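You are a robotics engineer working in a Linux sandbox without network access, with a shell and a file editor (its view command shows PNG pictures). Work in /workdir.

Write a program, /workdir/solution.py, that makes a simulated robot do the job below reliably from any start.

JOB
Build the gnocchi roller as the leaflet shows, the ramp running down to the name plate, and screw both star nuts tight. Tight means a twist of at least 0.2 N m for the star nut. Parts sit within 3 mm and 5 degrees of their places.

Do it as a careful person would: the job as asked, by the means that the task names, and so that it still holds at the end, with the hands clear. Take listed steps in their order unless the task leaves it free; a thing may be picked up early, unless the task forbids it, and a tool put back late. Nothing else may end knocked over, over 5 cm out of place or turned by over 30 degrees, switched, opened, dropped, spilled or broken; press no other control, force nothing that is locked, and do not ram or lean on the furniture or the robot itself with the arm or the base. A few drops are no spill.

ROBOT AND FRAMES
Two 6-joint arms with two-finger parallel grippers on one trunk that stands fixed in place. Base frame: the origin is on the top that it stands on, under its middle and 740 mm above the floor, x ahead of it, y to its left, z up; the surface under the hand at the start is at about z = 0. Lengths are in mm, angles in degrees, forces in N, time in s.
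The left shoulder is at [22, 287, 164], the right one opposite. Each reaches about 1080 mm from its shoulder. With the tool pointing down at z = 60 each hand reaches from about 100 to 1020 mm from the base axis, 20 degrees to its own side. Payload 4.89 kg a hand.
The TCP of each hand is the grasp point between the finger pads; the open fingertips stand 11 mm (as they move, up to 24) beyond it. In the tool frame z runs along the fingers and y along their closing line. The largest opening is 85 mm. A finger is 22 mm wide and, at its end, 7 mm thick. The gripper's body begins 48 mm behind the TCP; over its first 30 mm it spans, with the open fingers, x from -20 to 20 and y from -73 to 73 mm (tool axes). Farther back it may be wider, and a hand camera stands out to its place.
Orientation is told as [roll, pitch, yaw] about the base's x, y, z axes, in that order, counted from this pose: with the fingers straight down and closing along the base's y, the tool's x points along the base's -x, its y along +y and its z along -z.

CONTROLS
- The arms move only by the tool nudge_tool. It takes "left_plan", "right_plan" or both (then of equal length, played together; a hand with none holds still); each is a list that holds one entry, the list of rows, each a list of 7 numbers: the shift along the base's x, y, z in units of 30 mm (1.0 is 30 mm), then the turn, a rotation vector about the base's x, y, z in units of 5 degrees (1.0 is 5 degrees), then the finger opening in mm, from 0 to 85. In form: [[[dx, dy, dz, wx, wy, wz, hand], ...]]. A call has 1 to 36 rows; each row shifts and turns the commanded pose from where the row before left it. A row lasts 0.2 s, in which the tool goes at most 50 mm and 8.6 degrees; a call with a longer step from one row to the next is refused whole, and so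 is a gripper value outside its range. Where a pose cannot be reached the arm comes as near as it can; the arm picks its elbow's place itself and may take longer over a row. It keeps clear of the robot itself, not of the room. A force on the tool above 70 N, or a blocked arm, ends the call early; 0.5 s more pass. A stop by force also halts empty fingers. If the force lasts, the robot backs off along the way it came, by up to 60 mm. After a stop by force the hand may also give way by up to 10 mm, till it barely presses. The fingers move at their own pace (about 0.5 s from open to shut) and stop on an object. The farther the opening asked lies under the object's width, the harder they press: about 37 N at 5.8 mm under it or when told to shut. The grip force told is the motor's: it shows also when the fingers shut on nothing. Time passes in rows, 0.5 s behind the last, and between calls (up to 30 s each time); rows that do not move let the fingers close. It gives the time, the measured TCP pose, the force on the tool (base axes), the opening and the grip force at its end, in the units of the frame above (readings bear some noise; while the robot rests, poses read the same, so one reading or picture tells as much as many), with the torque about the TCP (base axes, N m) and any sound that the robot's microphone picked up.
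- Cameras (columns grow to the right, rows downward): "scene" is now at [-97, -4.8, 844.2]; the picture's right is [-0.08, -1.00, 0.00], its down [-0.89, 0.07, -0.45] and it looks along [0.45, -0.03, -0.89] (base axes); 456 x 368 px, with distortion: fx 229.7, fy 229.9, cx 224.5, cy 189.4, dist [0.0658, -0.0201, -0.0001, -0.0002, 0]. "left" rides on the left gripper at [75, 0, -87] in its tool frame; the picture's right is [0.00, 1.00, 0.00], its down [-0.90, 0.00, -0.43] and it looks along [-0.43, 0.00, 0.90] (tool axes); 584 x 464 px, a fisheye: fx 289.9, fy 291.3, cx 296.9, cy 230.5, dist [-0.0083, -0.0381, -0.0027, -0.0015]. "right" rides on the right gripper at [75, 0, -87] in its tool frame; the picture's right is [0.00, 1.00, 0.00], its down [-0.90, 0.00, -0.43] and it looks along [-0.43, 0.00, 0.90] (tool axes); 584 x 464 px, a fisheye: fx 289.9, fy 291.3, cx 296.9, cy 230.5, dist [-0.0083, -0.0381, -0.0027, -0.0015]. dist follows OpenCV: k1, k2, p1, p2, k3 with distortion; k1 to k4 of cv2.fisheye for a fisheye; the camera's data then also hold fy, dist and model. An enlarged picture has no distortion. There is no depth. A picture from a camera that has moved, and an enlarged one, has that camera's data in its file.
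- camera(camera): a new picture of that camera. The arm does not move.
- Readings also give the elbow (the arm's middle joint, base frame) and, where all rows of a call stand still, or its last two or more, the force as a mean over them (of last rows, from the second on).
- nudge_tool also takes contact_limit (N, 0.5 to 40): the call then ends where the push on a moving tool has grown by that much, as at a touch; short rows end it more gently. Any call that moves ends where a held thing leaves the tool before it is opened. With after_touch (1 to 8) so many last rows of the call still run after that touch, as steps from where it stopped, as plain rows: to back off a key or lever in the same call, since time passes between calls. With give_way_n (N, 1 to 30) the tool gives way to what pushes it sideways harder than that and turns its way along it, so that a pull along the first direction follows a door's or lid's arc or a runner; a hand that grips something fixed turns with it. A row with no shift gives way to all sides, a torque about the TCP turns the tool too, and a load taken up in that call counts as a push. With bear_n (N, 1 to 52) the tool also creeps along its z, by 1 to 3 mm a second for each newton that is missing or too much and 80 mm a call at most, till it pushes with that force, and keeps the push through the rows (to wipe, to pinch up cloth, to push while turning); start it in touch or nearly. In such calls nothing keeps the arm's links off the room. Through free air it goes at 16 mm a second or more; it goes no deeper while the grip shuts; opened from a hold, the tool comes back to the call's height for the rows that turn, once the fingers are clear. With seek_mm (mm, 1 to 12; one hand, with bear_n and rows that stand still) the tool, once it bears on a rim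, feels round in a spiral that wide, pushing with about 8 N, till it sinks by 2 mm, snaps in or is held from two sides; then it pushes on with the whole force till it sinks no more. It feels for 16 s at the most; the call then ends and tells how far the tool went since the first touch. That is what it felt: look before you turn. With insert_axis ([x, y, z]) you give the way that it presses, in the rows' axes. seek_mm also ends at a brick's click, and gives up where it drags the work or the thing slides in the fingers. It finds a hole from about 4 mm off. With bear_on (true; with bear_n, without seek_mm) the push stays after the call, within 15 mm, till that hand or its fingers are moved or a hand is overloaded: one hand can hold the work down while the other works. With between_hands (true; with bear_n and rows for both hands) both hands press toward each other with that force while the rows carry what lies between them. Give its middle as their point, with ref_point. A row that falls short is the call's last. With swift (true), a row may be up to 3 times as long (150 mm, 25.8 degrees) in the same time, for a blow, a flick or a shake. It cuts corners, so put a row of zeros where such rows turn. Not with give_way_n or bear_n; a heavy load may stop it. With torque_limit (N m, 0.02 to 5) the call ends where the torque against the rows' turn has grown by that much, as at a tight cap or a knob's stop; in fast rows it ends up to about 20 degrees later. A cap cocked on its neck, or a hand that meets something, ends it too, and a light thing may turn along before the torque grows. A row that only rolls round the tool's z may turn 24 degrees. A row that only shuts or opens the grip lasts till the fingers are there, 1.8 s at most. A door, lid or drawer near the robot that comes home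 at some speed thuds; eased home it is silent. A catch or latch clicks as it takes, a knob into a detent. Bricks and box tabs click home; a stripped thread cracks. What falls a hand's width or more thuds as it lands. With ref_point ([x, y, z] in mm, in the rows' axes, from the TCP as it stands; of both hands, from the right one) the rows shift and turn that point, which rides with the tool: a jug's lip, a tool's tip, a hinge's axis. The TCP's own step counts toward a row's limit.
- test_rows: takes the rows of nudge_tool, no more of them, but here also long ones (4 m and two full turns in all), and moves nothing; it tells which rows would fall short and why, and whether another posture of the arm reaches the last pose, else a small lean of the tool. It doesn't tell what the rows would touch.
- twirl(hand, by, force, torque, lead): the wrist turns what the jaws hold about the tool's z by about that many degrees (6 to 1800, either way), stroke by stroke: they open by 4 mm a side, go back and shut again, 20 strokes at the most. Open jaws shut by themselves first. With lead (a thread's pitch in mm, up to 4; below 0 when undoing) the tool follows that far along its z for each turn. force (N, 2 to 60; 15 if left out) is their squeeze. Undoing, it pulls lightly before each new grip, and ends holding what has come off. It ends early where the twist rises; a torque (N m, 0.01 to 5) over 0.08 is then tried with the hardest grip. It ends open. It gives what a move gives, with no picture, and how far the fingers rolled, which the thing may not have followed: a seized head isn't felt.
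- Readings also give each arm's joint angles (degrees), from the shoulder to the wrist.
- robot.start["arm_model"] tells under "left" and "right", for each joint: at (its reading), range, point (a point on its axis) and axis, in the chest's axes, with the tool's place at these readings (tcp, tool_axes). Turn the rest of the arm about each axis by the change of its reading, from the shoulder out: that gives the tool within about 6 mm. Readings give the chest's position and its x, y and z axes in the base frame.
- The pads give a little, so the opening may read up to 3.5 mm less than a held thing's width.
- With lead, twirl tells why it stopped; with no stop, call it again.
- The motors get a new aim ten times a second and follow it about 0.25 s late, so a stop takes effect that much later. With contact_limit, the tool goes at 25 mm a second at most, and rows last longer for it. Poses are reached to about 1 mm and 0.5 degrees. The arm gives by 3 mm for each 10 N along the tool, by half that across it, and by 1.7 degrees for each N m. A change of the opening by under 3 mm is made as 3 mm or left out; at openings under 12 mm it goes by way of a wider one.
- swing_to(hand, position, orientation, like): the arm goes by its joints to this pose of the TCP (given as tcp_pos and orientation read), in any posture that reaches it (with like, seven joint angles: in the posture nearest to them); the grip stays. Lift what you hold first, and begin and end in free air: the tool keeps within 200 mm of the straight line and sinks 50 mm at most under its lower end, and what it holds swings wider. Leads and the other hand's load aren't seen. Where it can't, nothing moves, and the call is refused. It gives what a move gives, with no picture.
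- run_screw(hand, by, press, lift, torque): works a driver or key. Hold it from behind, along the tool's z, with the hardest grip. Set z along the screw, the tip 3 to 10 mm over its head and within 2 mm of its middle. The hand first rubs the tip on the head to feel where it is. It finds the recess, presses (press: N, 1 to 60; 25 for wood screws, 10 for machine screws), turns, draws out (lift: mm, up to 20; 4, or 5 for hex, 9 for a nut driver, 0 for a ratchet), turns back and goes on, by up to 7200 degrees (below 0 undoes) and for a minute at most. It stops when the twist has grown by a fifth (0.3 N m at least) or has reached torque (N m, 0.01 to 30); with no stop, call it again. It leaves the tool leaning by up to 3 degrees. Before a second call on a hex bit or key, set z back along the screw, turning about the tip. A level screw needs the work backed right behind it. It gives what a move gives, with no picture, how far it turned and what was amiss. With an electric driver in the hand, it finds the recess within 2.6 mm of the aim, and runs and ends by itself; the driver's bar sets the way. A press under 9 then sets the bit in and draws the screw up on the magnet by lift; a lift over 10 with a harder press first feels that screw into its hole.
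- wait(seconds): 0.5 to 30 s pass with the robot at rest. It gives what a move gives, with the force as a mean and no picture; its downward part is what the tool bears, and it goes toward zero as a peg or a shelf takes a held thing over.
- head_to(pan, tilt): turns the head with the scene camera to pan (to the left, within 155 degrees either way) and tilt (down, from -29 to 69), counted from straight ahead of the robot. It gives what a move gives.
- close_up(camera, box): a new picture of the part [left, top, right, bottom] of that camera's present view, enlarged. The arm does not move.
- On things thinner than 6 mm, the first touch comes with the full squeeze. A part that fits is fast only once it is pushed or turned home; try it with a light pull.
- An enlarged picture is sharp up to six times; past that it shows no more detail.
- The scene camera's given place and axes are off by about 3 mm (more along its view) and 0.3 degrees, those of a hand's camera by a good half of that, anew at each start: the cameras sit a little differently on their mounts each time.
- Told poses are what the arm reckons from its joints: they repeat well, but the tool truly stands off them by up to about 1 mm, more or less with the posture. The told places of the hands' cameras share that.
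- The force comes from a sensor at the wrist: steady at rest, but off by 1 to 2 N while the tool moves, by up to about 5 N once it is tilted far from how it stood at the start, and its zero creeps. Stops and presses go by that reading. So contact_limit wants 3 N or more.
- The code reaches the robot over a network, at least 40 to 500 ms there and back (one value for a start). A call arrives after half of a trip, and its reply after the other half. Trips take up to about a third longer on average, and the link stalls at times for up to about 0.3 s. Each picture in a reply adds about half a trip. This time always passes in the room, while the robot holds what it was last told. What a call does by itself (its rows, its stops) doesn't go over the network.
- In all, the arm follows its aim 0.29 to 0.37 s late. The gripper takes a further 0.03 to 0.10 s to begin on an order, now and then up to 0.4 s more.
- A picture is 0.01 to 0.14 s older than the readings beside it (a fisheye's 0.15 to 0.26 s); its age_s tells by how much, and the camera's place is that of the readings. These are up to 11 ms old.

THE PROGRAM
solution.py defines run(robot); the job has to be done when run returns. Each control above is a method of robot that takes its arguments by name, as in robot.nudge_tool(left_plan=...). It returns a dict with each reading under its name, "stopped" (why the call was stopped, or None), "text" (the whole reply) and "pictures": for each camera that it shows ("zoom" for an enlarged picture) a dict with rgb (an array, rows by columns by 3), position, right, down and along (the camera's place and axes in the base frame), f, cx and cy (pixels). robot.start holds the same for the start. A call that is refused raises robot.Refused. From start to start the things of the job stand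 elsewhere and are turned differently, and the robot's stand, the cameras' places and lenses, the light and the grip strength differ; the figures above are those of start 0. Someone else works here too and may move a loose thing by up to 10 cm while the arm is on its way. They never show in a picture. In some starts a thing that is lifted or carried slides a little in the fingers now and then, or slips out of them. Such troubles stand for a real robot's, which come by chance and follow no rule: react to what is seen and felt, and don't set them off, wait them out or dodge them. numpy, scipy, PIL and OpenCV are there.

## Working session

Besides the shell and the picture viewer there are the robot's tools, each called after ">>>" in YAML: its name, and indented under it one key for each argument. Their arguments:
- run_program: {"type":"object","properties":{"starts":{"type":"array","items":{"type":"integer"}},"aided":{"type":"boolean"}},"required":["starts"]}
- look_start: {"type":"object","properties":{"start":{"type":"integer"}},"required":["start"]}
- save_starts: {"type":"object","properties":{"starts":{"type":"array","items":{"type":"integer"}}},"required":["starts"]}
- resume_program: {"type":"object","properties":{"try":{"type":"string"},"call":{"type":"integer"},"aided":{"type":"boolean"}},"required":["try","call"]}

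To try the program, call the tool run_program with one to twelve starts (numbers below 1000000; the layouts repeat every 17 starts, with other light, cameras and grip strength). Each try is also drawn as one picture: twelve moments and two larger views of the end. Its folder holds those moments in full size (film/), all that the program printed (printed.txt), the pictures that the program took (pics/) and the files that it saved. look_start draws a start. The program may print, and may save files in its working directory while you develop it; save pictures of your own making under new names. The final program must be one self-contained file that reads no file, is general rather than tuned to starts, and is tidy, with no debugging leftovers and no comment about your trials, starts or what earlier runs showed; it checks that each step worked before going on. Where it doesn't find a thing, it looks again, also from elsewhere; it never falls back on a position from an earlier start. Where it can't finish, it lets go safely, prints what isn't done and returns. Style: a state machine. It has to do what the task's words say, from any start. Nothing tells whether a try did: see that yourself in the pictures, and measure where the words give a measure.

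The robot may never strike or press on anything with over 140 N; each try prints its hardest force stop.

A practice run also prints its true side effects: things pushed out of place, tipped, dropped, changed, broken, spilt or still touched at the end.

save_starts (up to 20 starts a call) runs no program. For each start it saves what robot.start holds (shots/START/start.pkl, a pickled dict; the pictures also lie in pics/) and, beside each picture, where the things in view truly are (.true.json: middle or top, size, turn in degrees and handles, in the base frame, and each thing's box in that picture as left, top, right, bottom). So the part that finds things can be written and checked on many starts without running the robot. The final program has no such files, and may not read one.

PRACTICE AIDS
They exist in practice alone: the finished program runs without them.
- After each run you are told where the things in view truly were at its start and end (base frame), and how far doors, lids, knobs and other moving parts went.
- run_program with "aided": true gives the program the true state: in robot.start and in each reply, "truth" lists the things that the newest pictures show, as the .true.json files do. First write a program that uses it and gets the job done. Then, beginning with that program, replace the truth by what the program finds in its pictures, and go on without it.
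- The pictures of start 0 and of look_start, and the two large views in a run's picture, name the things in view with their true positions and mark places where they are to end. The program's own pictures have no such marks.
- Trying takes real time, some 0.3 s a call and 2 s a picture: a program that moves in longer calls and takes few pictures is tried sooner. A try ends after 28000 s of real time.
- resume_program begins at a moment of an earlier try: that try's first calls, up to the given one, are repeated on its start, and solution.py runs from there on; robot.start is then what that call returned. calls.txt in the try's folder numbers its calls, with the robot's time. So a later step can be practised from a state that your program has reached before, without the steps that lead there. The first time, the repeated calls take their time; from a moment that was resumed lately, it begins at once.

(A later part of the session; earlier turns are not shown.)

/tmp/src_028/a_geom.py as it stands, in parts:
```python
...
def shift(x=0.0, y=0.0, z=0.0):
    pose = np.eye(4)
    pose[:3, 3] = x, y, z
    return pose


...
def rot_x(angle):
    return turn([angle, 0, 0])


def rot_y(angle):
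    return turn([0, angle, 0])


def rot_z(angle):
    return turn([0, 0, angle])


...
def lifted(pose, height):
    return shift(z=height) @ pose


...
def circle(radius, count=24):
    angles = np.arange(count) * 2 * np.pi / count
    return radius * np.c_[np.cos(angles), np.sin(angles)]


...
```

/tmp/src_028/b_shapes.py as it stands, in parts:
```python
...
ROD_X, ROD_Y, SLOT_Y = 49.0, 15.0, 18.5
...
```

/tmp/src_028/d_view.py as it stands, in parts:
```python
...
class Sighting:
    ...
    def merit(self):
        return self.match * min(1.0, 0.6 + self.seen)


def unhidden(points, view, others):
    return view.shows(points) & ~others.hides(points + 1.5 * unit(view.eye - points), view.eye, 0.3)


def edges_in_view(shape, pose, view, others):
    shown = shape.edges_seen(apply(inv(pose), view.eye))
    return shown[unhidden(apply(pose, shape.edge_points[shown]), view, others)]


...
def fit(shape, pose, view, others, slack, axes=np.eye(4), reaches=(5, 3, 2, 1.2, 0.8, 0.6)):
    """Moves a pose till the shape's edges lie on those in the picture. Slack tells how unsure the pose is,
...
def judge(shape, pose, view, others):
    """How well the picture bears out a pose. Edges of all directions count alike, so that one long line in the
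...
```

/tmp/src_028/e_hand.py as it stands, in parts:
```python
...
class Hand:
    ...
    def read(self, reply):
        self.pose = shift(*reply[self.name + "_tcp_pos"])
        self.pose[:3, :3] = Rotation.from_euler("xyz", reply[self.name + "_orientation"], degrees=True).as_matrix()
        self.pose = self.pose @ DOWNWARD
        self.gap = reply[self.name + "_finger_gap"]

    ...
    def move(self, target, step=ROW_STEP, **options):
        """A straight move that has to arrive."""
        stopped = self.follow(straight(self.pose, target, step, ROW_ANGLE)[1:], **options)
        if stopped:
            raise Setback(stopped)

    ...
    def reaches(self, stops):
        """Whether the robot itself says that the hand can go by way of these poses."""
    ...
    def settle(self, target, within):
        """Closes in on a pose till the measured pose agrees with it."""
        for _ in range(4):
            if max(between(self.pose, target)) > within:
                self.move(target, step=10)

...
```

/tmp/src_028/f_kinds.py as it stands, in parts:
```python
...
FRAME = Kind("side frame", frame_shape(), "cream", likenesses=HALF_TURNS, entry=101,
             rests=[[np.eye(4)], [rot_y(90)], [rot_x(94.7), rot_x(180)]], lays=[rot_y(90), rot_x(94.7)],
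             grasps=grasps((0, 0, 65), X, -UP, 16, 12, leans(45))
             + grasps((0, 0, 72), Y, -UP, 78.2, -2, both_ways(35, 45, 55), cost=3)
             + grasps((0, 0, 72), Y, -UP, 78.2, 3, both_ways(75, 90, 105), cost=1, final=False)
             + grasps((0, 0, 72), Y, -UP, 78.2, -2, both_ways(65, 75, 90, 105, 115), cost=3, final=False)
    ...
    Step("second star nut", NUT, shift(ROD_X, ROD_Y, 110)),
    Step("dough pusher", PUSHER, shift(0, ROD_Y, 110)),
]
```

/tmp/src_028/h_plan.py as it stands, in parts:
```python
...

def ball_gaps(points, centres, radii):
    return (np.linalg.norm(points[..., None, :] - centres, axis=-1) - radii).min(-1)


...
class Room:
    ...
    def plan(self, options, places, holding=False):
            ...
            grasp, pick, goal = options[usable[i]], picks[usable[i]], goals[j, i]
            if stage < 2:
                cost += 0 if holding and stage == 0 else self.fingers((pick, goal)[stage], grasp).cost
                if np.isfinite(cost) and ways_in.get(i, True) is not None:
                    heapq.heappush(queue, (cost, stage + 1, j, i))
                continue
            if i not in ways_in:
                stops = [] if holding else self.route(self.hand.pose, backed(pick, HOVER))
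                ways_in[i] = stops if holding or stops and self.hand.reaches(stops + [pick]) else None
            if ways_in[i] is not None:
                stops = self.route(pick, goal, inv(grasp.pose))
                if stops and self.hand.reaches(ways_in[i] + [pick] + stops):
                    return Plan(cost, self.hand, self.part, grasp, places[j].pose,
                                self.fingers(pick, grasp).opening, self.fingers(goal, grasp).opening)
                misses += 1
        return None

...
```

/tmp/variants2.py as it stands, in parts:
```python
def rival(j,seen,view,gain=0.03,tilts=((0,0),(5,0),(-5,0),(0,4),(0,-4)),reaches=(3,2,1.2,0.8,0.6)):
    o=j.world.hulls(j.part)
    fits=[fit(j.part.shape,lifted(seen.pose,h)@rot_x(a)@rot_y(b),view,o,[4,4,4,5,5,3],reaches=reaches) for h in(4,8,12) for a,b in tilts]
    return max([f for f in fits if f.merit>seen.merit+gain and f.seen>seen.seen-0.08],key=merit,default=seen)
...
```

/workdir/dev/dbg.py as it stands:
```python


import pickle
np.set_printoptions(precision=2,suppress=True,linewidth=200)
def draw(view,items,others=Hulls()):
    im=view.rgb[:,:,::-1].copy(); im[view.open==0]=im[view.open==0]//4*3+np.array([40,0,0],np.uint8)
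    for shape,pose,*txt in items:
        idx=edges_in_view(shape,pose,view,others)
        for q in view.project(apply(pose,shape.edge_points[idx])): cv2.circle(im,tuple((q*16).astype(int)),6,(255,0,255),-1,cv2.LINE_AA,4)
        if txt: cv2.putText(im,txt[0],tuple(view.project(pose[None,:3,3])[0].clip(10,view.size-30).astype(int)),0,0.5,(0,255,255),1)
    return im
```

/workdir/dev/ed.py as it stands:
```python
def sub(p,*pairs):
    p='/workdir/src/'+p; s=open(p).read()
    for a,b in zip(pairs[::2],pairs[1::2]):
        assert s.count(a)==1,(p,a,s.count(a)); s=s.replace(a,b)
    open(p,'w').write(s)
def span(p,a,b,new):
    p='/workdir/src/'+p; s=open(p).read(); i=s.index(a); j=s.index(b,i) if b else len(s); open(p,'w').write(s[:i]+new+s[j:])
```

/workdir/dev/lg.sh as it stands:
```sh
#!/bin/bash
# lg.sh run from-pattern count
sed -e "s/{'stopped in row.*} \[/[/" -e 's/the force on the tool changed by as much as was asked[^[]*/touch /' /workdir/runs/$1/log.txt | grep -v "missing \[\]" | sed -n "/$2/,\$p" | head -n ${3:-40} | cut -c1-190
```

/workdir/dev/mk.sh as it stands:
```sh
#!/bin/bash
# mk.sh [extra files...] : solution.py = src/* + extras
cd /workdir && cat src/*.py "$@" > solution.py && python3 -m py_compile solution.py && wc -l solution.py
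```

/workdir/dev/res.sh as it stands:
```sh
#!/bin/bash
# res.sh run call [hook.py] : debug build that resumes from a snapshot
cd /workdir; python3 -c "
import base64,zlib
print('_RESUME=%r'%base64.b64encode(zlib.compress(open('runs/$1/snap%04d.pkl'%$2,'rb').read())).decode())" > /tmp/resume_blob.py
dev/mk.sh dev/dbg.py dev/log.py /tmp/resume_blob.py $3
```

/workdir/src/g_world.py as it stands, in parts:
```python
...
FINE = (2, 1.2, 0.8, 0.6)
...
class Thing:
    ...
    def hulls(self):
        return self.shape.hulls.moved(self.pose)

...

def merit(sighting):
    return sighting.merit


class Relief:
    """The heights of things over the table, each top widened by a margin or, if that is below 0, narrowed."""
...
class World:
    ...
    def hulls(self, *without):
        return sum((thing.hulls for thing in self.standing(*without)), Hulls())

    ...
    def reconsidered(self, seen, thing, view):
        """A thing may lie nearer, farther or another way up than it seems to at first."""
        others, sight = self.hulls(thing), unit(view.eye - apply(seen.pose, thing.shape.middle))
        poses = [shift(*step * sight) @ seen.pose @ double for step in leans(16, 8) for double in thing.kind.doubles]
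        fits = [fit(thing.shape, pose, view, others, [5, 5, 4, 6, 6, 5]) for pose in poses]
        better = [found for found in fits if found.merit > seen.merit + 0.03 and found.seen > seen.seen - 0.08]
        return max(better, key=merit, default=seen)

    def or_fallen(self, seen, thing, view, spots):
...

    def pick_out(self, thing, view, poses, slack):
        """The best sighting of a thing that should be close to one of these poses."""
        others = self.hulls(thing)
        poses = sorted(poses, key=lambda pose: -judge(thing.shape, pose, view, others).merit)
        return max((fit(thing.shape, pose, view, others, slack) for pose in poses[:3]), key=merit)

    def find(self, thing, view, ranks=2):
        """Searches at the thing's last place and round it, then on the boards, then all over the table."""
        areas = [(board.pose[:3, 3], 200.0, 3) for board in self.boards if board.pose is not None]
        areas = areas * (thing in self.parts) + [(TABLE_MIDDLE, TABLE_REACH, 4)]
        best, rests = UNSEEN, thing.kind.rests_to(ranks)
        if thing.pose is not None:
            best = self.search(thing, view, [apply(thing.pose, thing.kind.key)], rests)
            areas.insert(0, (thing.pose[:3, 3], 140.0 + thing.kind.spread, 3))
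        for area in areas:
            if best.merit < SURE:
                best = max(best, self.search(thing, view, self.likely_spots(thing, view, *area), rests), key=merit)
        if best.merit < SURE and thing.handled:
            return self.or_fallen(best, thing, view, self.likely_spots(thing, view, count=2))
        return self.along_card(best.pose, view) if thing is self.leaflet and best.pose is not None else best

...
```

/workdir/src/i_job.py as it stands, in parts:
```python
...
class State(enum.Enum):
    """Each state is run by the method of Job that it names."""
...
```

```bash
cd /workdir && export OMP_NUM_THREADS=1 OPENBLAS_NUM_THREADS=1; python3 - <<'E'
exec(open('/workdir/dev/ed.py').read())
span('g_world.py','    def pick_out(','    def find(self','''    def pick_out(self, part, view, poses, slack):
        """The best sighting of a part that should be close to one of these poses, but may have stuck higher up."""
        others = self.hulls(part)
        poses = sorted(poses, key=lambda pose: -judge(part.shape, pose, view, others).merit)
        seen = max((fit(part.shape, pose, view, others, slack) for pose in poses[:3]), key=merit)
        poses = [lifted(seen.pose, height) @ tilt for height in (4, 8, 12)
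                 for tilt in (np.eye(4), rot_x(5), rot_x(-5), rot_y(4), rot_y(-4))]
        return seen.or_better(fit(part.shape, pose, view, others, [4, 4, 4, 5, 5, 3], reaches=(3, *FINE))
                              for pose in poses)

''')
sub('g_world.py','''        fits = [fit(thing.shape, pose, view, others, [5, 5, 4, 6, 6, 5]) for pose in poses]
        better = [found for found in fits if found.merit > seen.merit + 0.03 and found.seen > seen.seen - 0.08]
        return max(better, key=merit, default=seen)
''','''        return seen.or_better(fit(thing.shape, pose, view, others, [5, 5, 4, 6, 6, 5]) for pose in poses)
''')
sub('d_view.py','''        return self.match * min(1.0, 0.6 + self.seen)
''','''        return self.match * min(1.0, 0.6 + self.seen)

    def or_better(self, rivals):
        """This sighting, or a rival that is clearly better without hiding more of the thing."""
        better = [rival for rival in rivals if rival.merit > self.merit + 0.03 and rival.seen > self.seen - 0.08]
        return max(better, key=merit, default=self)


def merit(sighting):
    return sighting.merit
''')
sub('g_world.py','''def merit(sighting):
    return sighting.merit


''','')
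sub('f_kinds.py','PUSHER, shift(0, ROD_Y, 110))','PUSHER, shift(0, ROD_Y, 110.7))')
E
dev/lg.sh 029_start60 "^CHOOSE.*crank" 14; grep -c unreachable runs/029_*/log.txt; grep -A12 "^CHOOSE.*second star" runs/029_start60/log.txt | grep -v unreach | cut -c1-170 | head -40
```

```text
CHOOSE t=363 cpu=77 wall=01:13:55 call~214 crank roller
    unreachable right [128.9 204.4 48.9] tilt168 yaw-148
    unreachable right [128.9 204.4 48.9] tilt168 yaw32
    unreachable right [326.4 22.6 97.0] tilt134 yaw141
    unreachable right [326.4 22.6 97.0] tilt134 yaw-39
  plan MOUNT left c5.5 w 35.4 open 53 53 lean 12>50 from [140.3 214.5 31.2] tilt82 yaw-147 to [327.9 3.1 84.3] tilt20 yaw135
APPROACH t=363 cpu=80 wall=01:14:05 call~222 crank roller
   see d044 crank roller d [0.0 -1.9 1.5 -4.1 -2.4 -1.1] m0.84 e0.79 c0.94 s1.00
   see d045 crank roller d [-0.4 -0.3 0.5 -1.0 -0.2 -0.2] m0.80 e0.76 c0.91 s1.00
GRASP t=378 cpu=81 wall=01:14:13 call~227 crank roller
  gap 35.5
CARRY t=391 cpu=81 wall=01:14:23 call~234 crank roller
INSERT t=399 cpu=81 wall=01:14:33 call~236 crank roller
   hold d046 [0.2 0.6 -0.9 -0.7 0.6 -0.1] m0.74 e0.76 c0.70 s0.77 gap 35.5
runs/029_start60/log.txt:174
runs/029_start64/log.txt:1
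runs/029_start66/log.txt:0
runs/029_start67/log.txt:0
runs/029_start69/log.txt:0
runs/029_start70/log.txt:4
runs/029_start71/log.txt:0
runs/029_start85/log.txt:11
CHOOSE t=752 cpu=109 wall=01:23:44 call~386 second star nut
--
CHOOSE t=768 cpu=110 wall=01:23:59 call~409 second star nut
--
CHOOSE t=784 cpu=113 wall=01:24:15 call~452 second star nut
--
CHOOSE t=796 cpu=114 wall=01:24:29 call~475 second star nut
--
CHOOSE t=812 cpu=117 wall=01:24:45 call~518 second star nut
--
CHOOSE t=863 cpu=124 wall=01:25:39 call~587 second star nut
  plan MOUNT right c0.6 w 26.2 open 44 44 lean 1>0 from [243.4 200.2 15.5] tilt1 yaw-30 to [280.3 24.4 109.4] tilt0 yaw15
APPROACH t=863 cpu=124 wall=01:25:40 call~589 second star nut
   see d083 star nut d [0.2 -0.7 -0.1 0.3 0.0 -0.1] m0.87 e0.85 c0.92 s1.00
   see d084 star nut d [-0.3 0.0 0.6 -0.3 0.0 -0.2] m0.81 e0.86 c0.70 s1.00
GRASP t=869 cpu=125 wall=01:25:47 call~594 second star nut
  gap 26.4
CARRY t=880 cpu=125 wall=01:25:57 call~600 second star nut
INSERT t=886 cpu=125 wall=01:26:04 call~602 second star nut
   hold d085 [-0.4 0.0 0.7 -0.0 0.9 -0.1] m0.89 e0.90 c0.84 s0.45 gap 26.4
   base d086 [-0.4 -0.1 0.5 -0.2 0.0 0.1] m0.86 s0.98 to go [0.2 -1.5 -55.0 0.9 0.5 0.1]
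   hold d087 [-0.0 0.2 -0.3 0.1 0.3 0.0] m0.90 e0.91 c0.89 s0.46 gap 26.4
   base d088 [0.2 0.4 0.1 -0.0 0.0 -0.0] m0.86 s0.90 to go [0.1 0.4 -21.0 0.0 0.3 -0.4]
```

```bash
cd /workdir && dev/lg.sh 029_start60 "^CHOOSE.*second star" 230 | uniq -c -w 48 | cut -c1-170 | head -120
```

```text
      1 CHOOSE t=752 cpu=109 wall=01:23:44 call~386 second star nut
     16     unreachable right [157.4 305.6 73.4] tilt179 yaw-178
      1   plan MOUNT right c2.3 w 26.2 open 44 44 lean 1>0 from [157.9 304.9 17.8] tilt1 yaw2 to [280.3 24.4 109.4] tilt0 yaw-105
      1 APPROACH t=752 cpu=109 wall=01:23:50 call~404 second star nut
      1    see d074 star nut d [0.7 0.6 -2.0 0.1 -0.4 0.0] m0.82 e0.82 c0.81 s1.00
      1    see d075 star nut d [-0.2 0.7 -0.2 0.6 -0.4 0.1] m0.84 e0.89 c0.73 s1.00
      1     unreachable right [157.2 306.2 71.1] tilt179 yaw-28
      1 CHOOSE t=768 cpu=110 wall=01:23:59 call~409 second star nut
     34     unreachable right [157.2 306.2 71.1] tilt179 yaw-58
      1     unreachable right [156.7 299.0 70.3] tilt160 yaw-93
      1     unreachable right [157.5 299.0 70.3] tilt160 yaw-87
      1     unreachable right [156.0 299.1 70.3] tilt160 yaw-99
      1     unreachable right [158.2 299.1 70.3] tilt160 yaw-81
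      1     unreachable right [159.0 299.3 70.3] tilt160 yaw-75
      1     unreachable right [159.7 299.5 70.3] tilt160 yaw-69
      1 CHOOSE t=784 cpu=113 wall=01:24:15 call~452 second star nut
     16     unreachable right [157.2 306.2 71.1] tilt179 yaw-178
      1   plan MOUNT right c2.3 w 26.2 open 44 44 lean 1>0 from [158.4 306.3 15.5] tilt1 yaw2 to [280.3 24.4 109.4] tilt0 yaw-105
      1 APPROACH t=784 cpu=114 wall=01:24:21 call~470 second star nut
      1    see d076 star nut d [-0.2 -0.3 -0.7 -0.2 0.6 -0.1] m0.89 e0.89 c0.90 s0.88
      1    see d077 star nut d [-0.2 -0.2 0.5 -0.2 -0.5 0.0] m0.82 e0.86 c0.74 s1.00
      1     unreachable right [156.9 306.1 70.9] tilt179 yaw-28
      1 CHOOSE t=796 cpu=114 wall=01:24:29 call~475 second star nut
     34     unreachable right [156.9 306.1 70.9] tilt179 yaw-58
      1     unreachable right [156.4 298.9 70.1] tilt160 yaw-93
      1     unreachable right [157.2 298.9 70.1] tilt160 yaw-87
      1     unreachable right [155.7 299.0 70.1] tilt160 yaw-99
      1     unreachable right [157.9 299.0 70.2] tilt161 yaw-81
      1     unreachable right [158.7 299.1 70.2] tilt161 yaw-75
      1     unreachable right [159.4 299.3 70.2] tilt161 yaw-69
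      1 CHOOSE t=812 cpu=117 wall=01:24:45 call~518 second star nut
     34     unreachable right [156.9 306.1 70.9] tilt179 yaw-178
      1     unreachable right [155.7 299.0 70.1] tilt160 yaw-99
      1     unreachable right [156.4 298.9 70.1] tilt160 yaw-93
      1     unreachable right [157.2 298.9 70.1] tilt160 yaw-87
      1     unreachable right [157.9 299.0 70.2] tilt161 yaw-81
      1     unreachable right [156.9 306.1 70.9] tilt179 yaw-13
      1     unreachable right [158.7 299.1 70.2] tilt161 yaw-75
      1     unreachable right [156.9 306.1 70.9] tilt179 yaw122
      1     unreachable right [159.4 299.3 70.2] tilt161 yaw-69
      1   plan STAND right c16.3 w 26.2 open 44 44 lean 19>20 from [158.0 305.7 15.3] tilt1 yaw2 to [242.9 199.8 16.0] tilt0 yaw-30
      1 APPROACH t=812 cpu=122 wall=01:25:02 call~564 second star nut
      1    see d078 star nut d [0.6 0.6 -0.5 -0.4 -0.2 -0.3] m0.85 e0.90 c0.75 s0.88
      1    see d079 star nut d [-0.8 0.5 0.9 0.3 0.7 0.2] m0.85 e0.89 c0.75 s1.00
      1 GRASP t=831 cpu=123 wall=01:25:10 call~569 second star nut
      1   gap 25.9
      1 CARRY t=844 cpu=123 wall=01:25:19 call~576 second star nut
      1 SET_DOWN t=849 cpu=123 wall=01:25:24 call~578 second star nut
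      1    hold d080 [-0.2 -0.2 -0.3 0.5 -0.2 -0.3] m0.91 e0.94 c0.82 s0.56 gap 25.9
      1    hold d081 [0.3 -0.1 -0.3 0.0 0.1 -0.0] m0.92 e0.98 c0.77 s0.55 gap 25.9
      1     ! nudge_tool row 12 (right hand): touch  [242.2 192.4 70.0] F [-0.8 0.4 2.7] T [-0.14, -0.16, -0.06] gap 25.9
      1     feel short by [0.1 -0.1 6.4]
      1 RELEASE t=858 cpu=123 wall=01:25:34 call~584 second star nut
      1 VERIFY t=863 cpu=123 wall=01:25:38 call~586 second star nut
      1    see d082 star nut d [0.2 0.3 -1.0 0.1 -0.2 0.4] m0.80 e0.85 c0.68 s1.00
      1 CHOOSE t=863 cpu=124 wall=01:25:39 call~587 second star nut
      1   plan MOUNT right c0.6 w 26.2 open 44 44 lean 1>0 from [243.4 200.2 15.5] tilt1 yaw-30 to [280.3 24.4 109.4] tilt0 yaw15
      1 APPROACH t=863 cpu=124 wall=01:25:40 call~589 second star nut
      1    see d083 star nut d [0.2 -0.7 -0.1 0.3 0.0 -0.1] m0.87 e0.85 c0.92 s1.00
      1    see d084 star nut d [-0.3 0.0 0.6 -0.3 0.0 -0.2] m0.81 e0.86 c0.70 s1.00
      1 GRASP t=869 cpu=125 wall=01:25:47 call~594 second star nut
      1   gap 26.4
      1 CARRY t=880 cpu=125 wall=01:25:57 call~600 second star nut
      1 INSERT t=886 cpu=125 wall=01:26:04 call~602 second star nut
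      1    hold d085 [-0.4 0.0 0.7 -0.0 0.9 -0.1] m0.89 e0.90 c0.84 s0.45 gap 26.4
      1    base d086 [-0.4 -0.1 0.5 -0.2 0.0 0.1] m0.86 s0.98 to go [0.2 -1.5 -55.0 0.9 0.5 0.1]
      1    hold d087 [-0.0 0.2 -0.3 0.1 0.3 0.0] m0.90 e0.91 c0.89 s0.46 gap 26.4
      1    base d088 [0.2 0.4 0.1 -0.0 0.0 -0.0] m0.86 s0.90 to go [0.1 0.4 -21.0 0.0 0.3 -0.4]
      1     ! nudge_tool row 5 (right hand): touch  [279.9 24.5 171.0] F [-1.2 1.5 2.4] T [-0.05, -0.04, 0.05] gap 26.4
      1     feel short by [-0.6 1.2 8.3]
      1 SCREW t=899 cpu=126 wall=01:26:19 call~611 second star nut
      1     ! twirl  {'fingers rolled': 1080.0, 'strokes': 7} [280.2 23.7 166.1] F [-0.6 0.8 0.9] T [-0.12, -0.11, 0.01] gap 39.1
      1    seated d089 True off [0.3 3.1 0.1] m0.80 s1.00 base [-0.8 -0.3 0.4 0.1 0.1 0.1]
      1     ! twirl  {'fingers rolled': 960.0, 'strokes': 6} [279.8 23.9 166.2] F [-1.0 0.7 1.4] T [-0.1, -0.16, 0.03] gap 39.1
      1    seated d090 True off [0.1 0.8 0.1] m0.72 s1.00 base [0.4 -0.2 -0.5 -0.2 -0.1 0.1]
      1     ! twirl the twist at the wrist rose to the torque asked for {'fingers rolled': 128.0, 'strokes': 3} [280.1 23.9 165.8] F [-0.8 0.6 1.0] T [-0.06, -0.13, 0.02]
      1    seated d091 True off [0.4 0.7 0.4] m0.88 s1.00 base [0.0 0.3 0.2 0.2 0.1 0.0]
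      1 RELEASE t=1057 cpu=128 wall=01:30:12 call~620 second star nut
      1 VERIFY t=1062 cpu=128 wall=01:30:15 call~622 second star nut
      1    seated d092 True off [0.4 0.0 0.2] m0.78 s1.00 base [-0.2 -0.1 0.0 -0.0 -0.0 0.0]
      1 SURVEY t=1062 cpu=128 wall=01:30:16 call~623 dough pusher
      1 CHOOSE t=1067 cpu=130 wall=01:30:25 call~633 dough pusher
      1   plan MOUNT left c2.7 w 39.6 open 58 58 lean 4>0 from [180.9 69.9 -0.0] tilt4 yaw4 to [315.2 -10.8 110.1] tilt0 yaw-45
      1 APPROACH t=1067 cpu=131 wall=01:30:29 call~637 dough pusher
      1    see d094 dough pusher d [2.9 0.7 -2.5 0.1 -2.2 -0.4] m0.80 e0.75 c0.90 s1.00
      1    see d095 dough pusher d [0.0 0.3 0.1 0.6 -0.0 -0.1] m0.85 e0.86 c0.83 s1.00
      1 GRASP t=1080 cpu=132 wall=01:30:37 call~642 dough pusher
      1   gap 40.1
      1 CARRY t=1090 cpu=132 wall=01:30:44 call~647 dough pusher
      1 INSERT t=1096 cpu=132 wall=01:30:52 call~649 dough pusher
      1    hold d096 [1.1 0.8 -2.1 1.3 -0.6 -0.3] m0.75 e0.77 c0.72 s0.81 gap 40.1
      1    base d097 [0.9 0.2 -0.1 0.2 -0.3 -0.1] m0.86 s0.75 to go [-1.3 -1.4 -71.4 1.1 -0.3 -0.4]
      1    hold d098 [0.4 -0.2 -0.2 0.0 -0.1 0.0] m0.78 e0.81 c0.70 s0.81 gap 40.1
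      1    base d099 [0.3 0.1 0.2 0.0 0.1 -0.0] m0.86 s0.68 to go [-0.3 -0.1 -39.5 -0.2 -0.3 0.2]
      1     ! nudge_tool row 17 (left hand): touch  [313.6 -12.4 157.6] F [-0.5 0.1 0.8] T [-0.03, -0.03, 0.02] gap 40.1
      1     feel short by [-0.6 -0.3 3.7]
      1 RELEASE t=1110 cpu=133 wall=01:31:12 call~658 dough pusher
      1 VERIFY t=1115 cpu=133 wall=01:31:17 call~660 dough pusher
      1    seated d100 True off [1.0 0.8 1.2] m0.80 s0.88 base [-0.3 -0.1 -0.3 -0.0 0.0 0.0]
      1 FINISH t=1115 cpu=133 wall=01:31:18 call~661 
```

```bash
cd /workdir && export OMP_NUM_THREADS=1 OPENBLAS_NUM_THREADS=1; sed -n 1,125p src/a_geom.py; python3 - <<'E'
exec(open('/workdir/dev/ed.py').read())
sub('h_plan.py','stops and self.hand.reaches(stops + [pick]) else None','stops and self.hand.reaches(stops + around(pick)) else None',
'''def ball_gaps(''','''def around(pose):
    """Poses a little off this one, to all sides."""
    return [shift(*spot) @ pose for spot in circle(4, 4)]


def ball_gaps(''')
sub('e_hand.py','self.move(target, step=10)','self.move(target, step=10, contact_limit=12)')
E
cat dev/stress.py; python3 dev/t_plan.py 2>&1 | tail -3
```

```text
"""Builds the gnocchi roller: ramp, side frames, rollers, hopper, star nuts and dough pusher.

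Parts are found by matching solid models to the camera pictures. Each part is measured in the
fingers and against the base before it is set in. A state machine takes the leaflet's steps.
Lengths are in mm, angles in degrees, forces in N; poses are 4 x 4 matrices in the base frame.
"""
import collections
import copy
import enum
import functools
import heapq
import itertools
import re
from dataclasses import dataclass

import cv2
import numpy as np
from scipy.ndimage import maximum_filter1d
from scipy.spatial import ConvexHull, cKDTree
from scipy.spatial.transform import Rotation


# ---------------------------------------------------------------- poses

X, Y, UP = np.eye(3)


def shift(x=0.0, y=0.0, z=0.0):
    pose = np.eye(4)
    pose[:3, 3] = x, y, z
    return pose


def turn(vector):
    pose = np.eye(4)
    pose[:3, :3] = Rotation.from_rotvec(vector, degrees=True).as_matrix()
    return pose


def rot_x(angle):
    return turn([angle, 0, 0])


def rot_y(angle):
    return turn([0, angle, 0])


def rot_z(angle):
    return turn([0, 0, angle])


def inv(pose):
    out = np.eye(4)
    out[:3, :3] = pose[:3, :3].T
    out[:3, 3] = -pose[:3, :3].T @ pose[:3, 3]
    return out


def apply(pose, points):
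    return np.asarray(points, float) @ pose[:3, :3].T + pose[:3, 3]


def unit(vectors):
    vectors = np.asarray(vectors, float)
    return vectors / (np.linalg.norm(vectors, axis=-1, keepdims=True) + 1e-12)


def rotvec(pose):
    return Rotation.from_matrix(pose[:3, :3]).as_rotvec(degrees=True)


def twist(six):
    """The small motion with shift six[:3] and rotation vector six[3:]."""
    return shift(*six[:3]) @ turn(six[3:])


def untwist(pose):
    return np.r_[pose[:3, 3], rotvec(pose)]


def heading(vector):
    return float(np.degrees(np.arctan2(vector[1], vector[0])))


def angle_between(a, b):
    return float(np.degrees(np.arccos(np.clip(unit(a) @ unit(b), -1, 1))))


def aligning(a, b):
    """The shortest turn that takes direction a to direction b."""
    return turn(unit(np.cross(a, b)) * angle_between(a, b))


def lifted(pose, height):
    return shift(z=height) @ pose


def backed(pose, distance):
    """A tool pose, drawn back along the fingers."""
    return pose @ shift(z=-distance)


def between(a, b):
    """The distance and the angle from one pose to another."""
    return np.linalg.norm(a[:3, 3] - b[:3, 3]), np.linalg.norm(rotvec(inv(a) @ b))


def levelled(pose):
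    """The pose of something that stands flat on the table."""
    return shift(*pose[:2, 3]) @ rot_z(heading(pose[:2, 0]))


# ---------------------------------------------------------------- solid models

def circle(radius, count=24):
    angles = np.arange(count) * 2 * np.pi / count
    return radius * np.c_[np.cos(angles), np.sin(angles)]


def rectangle(x, y):
    return np.array([[-x, -y], [x, -y], [x, y], [-x, y]], float)


def lattice(half_x, half_y, step):
    """Points (x, y, 0) that cover a rectangle round the origin, row by row."""


# practice only: lets each part fall once, somewhere on its way
_DROPPED=set(); _SEED=1; _SHARE=0.4
@wrapm(Job,'carry')
def _(old,j):
    hand=j.hand; rng=np.random.default_rng([_SEED,len(j.steps),int(abs(j.robot.start['left_tcp_pos'][1])*10)])
    if j.step.name in _DROPPED or j.purpose is not Purpose.MOUNT or rng.random()>_SHARE: return old(j)
    _DROPPED.add(j.step.name)
    hand.feel(lifted(hand.pose,22),20,step=5)
    stops=j.room().route(hand.pose,j.room().above(j.plan.place@inv(j.hold),j.hold),j.hold)
    if stops is None: return old(j)
    poses=[hand.pose,*hand.sweep([hand.pose,*stops])]; k=int(np.clip((0.15+0.85*rng.random())*len(poses),2,min(32,len(poses)-1)))
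    rows=rows_through(poses[:k+1],hand.opening); rows[-1][6]=min(85.0,j.plan.grasp.width+25); rows+=[[0.0]*6+[rows[-1][6]]]*2
    j.body.call('nudge_tool',**{hand.name+'_plan':[rows]}); hand.trail+=poses[:k+1]; hand.opening=rows[-1][6]
    log('    DROP',j.step.name,'row',k,'of',len(poses),f1(hand.pose[:3,3]))
    if hand.pose[2,3]<j.room().above(hand.pose,headroom=10)[2,3]: hand.feel(lifted(hand.pose,40),20,step=8)
    hand.grip(j.plan.grasp.width-SQUEEZE); raise Setback('dropped on purpose')
  star nut MO l c0.2 lean 0>0 open 17/17 fc 0.0/0.0 arm 99/99 roll -11>0 z[26, 26, 105, 150, 150] 1.2s
  star nut MO r c0.9 lean 0>0 open 17/17 fc 0.0/0.0 arm 52/99 roll 50>87 z[26, 26, 26, 26, 103, 121, 150] 0.7s
  dough pu MO l c2.3 lean 0>0 open 18/18 fc 0.0/2.0 arm 99/99 roll 52>-1 z[130, 179, 179, 179] 0.5s
```

```bash
cd /workdir && awk '{printf "%s:%s:%s ", $1,$2,substr($4,1,5)}' runs/028_start67/calls.txt | cut -d' ' -f60-135; grep -n "^SURVEY\|^CHOOSE\|plan" runs/029_start67/log.txt | head -8; ls /tmp/*hook* 2>/dev/null
```

```text
60:130.7:nudge 61:130.9:close 62:132.6:nudge 63:134.1:nudge 64:136.9:nudge 65:138.6:nudge 66:142.0:nudge 67:142.2:close 68:149.8:nudge 69:150.1:close 70:150.4:close 71:150.8:close 72:151.1:close 73:151.4:close 74:151.7:close 75:152.1:close 76:152.4:close 77:152.8:close 78:156.3:test_ 79:156.5:test_ 80:156.8:test_ 81:157.1:test_ 82:157.5:test_ 83:157.7:test_ 84:158.0:test_ 85:158.3:test_ 86:163.0:nudge 87:163.2:close 88:168.7:nudge 89:168.9:close 90:170.1:test_ 91:171.6:nudge 92:173.4:nudge 93:176.7:nudge 94:178.3:nudge 95:180.6:nudge 96:183.7:nudge 97:185.3:nudge 98:188.6:nudge 99:192.7:nudge 100:192.9:close 101:193.2:close 102:193.6:close 103:193.9:close 104:194.2:close 105:194.6:close 106:194.9:close 107:195.2:close 108:195.6:close 109:201.0:test_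 110:201.2:test_ 111:201.5:test_ 112:201.8:test_ 113:202.2:test_ 114:202.4:test_ 115:202.7:test_ 116:203.0:test_ 117:207.5:nudge 118:207.7:close 119:209.9:nudge 120:210.1:close 121:210.8:test_ 122:212.2:nudge 123:213.8:nudge 124:215.2:nudge 125:216.6:nudge 126:218.0:nudge 127:221.5:nudge 128:223.1:nudge 129:225.5:nudge 130:233.2:nudge 131:236.1:nudge 132:236.3:close 133:238.7:nudge 134:238.9:close 135:240.7:nudge
21:CHOOSE t=54 cpu=41 wall=01:07:08 call~36 ramp
22:  plan MOUNT right c3.9 w 54 open 59 72 lean 0>0 from [391.4 -180.3 14.6] tilt0 yaw-90 to [465.5 49.3 20.0] tilt0 yaw94
36:  plan MOUNT right c6.3 w 54 open 72 59 lean 3>4 from [460.2 47.5 147.7] tilt1 yaw94 to [465.2 49.0 20.5] tilt0 yaw94
48:SURVEY t=172 cpu=49 wall=01:09:17 call~80 first side frame
50:CHOOSE t=180 cpu=52 wall=01:09:32 call~90 first side frame
51:  plan MOUNT right c1.5 w 16 open 34 34 lean 0>0 from [380.4 -255.2 16.6] tilt0 yaw90 to [433.1 -3.0 20.1] tilt0 yaw94
68:SURVEY t=241 cpu=58 wall=01:10:53 call~122 second side frame
70:CHOOSE t=246 cpu=61 wall=01:11:06 call~132 second side frame
/tmp/hook.py
/tmp/hook_drag.py
```

```bash
cd /workdir && cat > /tmp/hook.py <<'E'

def _HOOK(j):
    f=min((p for p in j.world.parts if p.kind is FRAME),key=lambda p: abs(p.pose[1,3]+255))
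    f.taken_from.append(f.pose); f.pose=shift(420,-60,130)@rot_z(90); j.setbacks=1
    return State.SURVEY
E
dev/res.sh 029_start67 90 /tmp/hook.py
```

```text
2636 solution.py
```

>>> resume_program:
  try: "028_start67"
  call: 99

```text
start 67: the program ran to its end; ended at 1112 s after 369 calls; force stops 0; side effects: none; picture: runs/030_start67/film.png
truly, at the start (base frame, mm): gnocchi roller base middle [445.0, 48.0, 61.0], turned 94.0 degrees; ridged ramp middle [390.0, -180.0, 28.0], turned -90.0 degrees; side frame middle [380.0, -325.0, 59.0], turned 90.0 degrees; side frame middle [380.0, -255.0, 59.0], turned 90.0 degrees; plain roller middle [400.0, 219.0, 34.0], turned 177.0 degrees; crank roller middle [439.0, 310.0, 30.0], turned 177.0 degrees; hopper middle [494.0, -324.0, 33.0], turned 108.0 degrees; dough pusher middle [546.0, 179.0, 46.0], turned 11.0 degrees; star nut middle [567.0, -230.0, 29.0], turned 100.0 degrees; star nut middle [532.0, 358.0, 37.0], turned 87.0 degrees; side frame board middle [450.0, -250.0, 19.0], turned 90.0 degrees; roller board middle [443.0, 287.0, 10.0], turned 87.0 degrees; gnocchi roller leaflet middle [178.0, 55.0, 133.0], turned 90.0 degrees
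truly, at the end (base frame, mm): gnocchi roller base middle [445.0, 47.0, 61.0], turned 94.0 degrees; ridged ramp middle [464.0, 49.0, 32.0], turned 94.0 degrees; side frame middle [427.0, 95.0, 63.0], turned 94.0 degrees; side frame middle [434.0, -3.0, 63.0], turned 94.0 degrees; plain roller middle [412.0, 46.0, 85.0], turned 94.0 degrees; crank roller middle [450.0, 74.0, 68.0], turned 94.0 degrees; hopper middle [430.0, 47.0, 122.0], turned 94.0 degrees; dough pusher middle [431.0, 47.0, 141.0], turned 94.0 degrees; star nut middle [426.0, 95.0, 131.0], turned 74.0 degrees; star nut middle [433.0, -2.0, 131.0], turned 141.0 degrees
The first side frame is in place.
The second side frame is in place.
The plain roller is in place.
The crank roller is in place.
The hopper is in place.
The first star nut is in place.
The second star nut is in place.
The dough pusher is in place.
The gnocchi roller is built.
```

```bash
cd /workdir && grep -n "plan \|SETBACK" runs/030_start67/log.txt | head -5 | cut -c1-170; dev/mk.sh dev/dbg.py dev/log.py && awk 'length>120' src/*.py; cp -r src /tmp/src_031
```

```text
5:  plan MOUNT right c9.6 w 78.2 open 85.0 85.0 lean 38>35 from [385.9 -77.3 15.0] tilt73 yaw95 to [433.1 -3.0 20.1] tilt0 yaw94
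27:  plan MOUNT right c1.5 w 16 open 34 34 lean 0>0 from [381.1 -325.8 15.4] tilt0 yaw90 to [426.4 95.5 20.0] tilt0 yaw94
47:  plan MOUNT left c0.4 w 35.4 open 53 53 lean 0>0 from [399.9 219.6 33.0] tilt0 yaw177 to [412.3 45.8 85.2] tilt0 yaw94
67:  plan MOUNT right c6.4 w 35.4 open 53 53 lean 8>50 from [464.9 293.3 30.5] tilt78 yaw178 to [448.8 47.4 85.1] tilt20 yaw94
87:  plan MOUNT right c1.1 w 36.8 open 55 55 lean 0>0 from [494.7 -323.3 16.4] tilt0 yaw108 to [430.6 46.3 104.2] tilt0 yaw94
2630 solution.py
```

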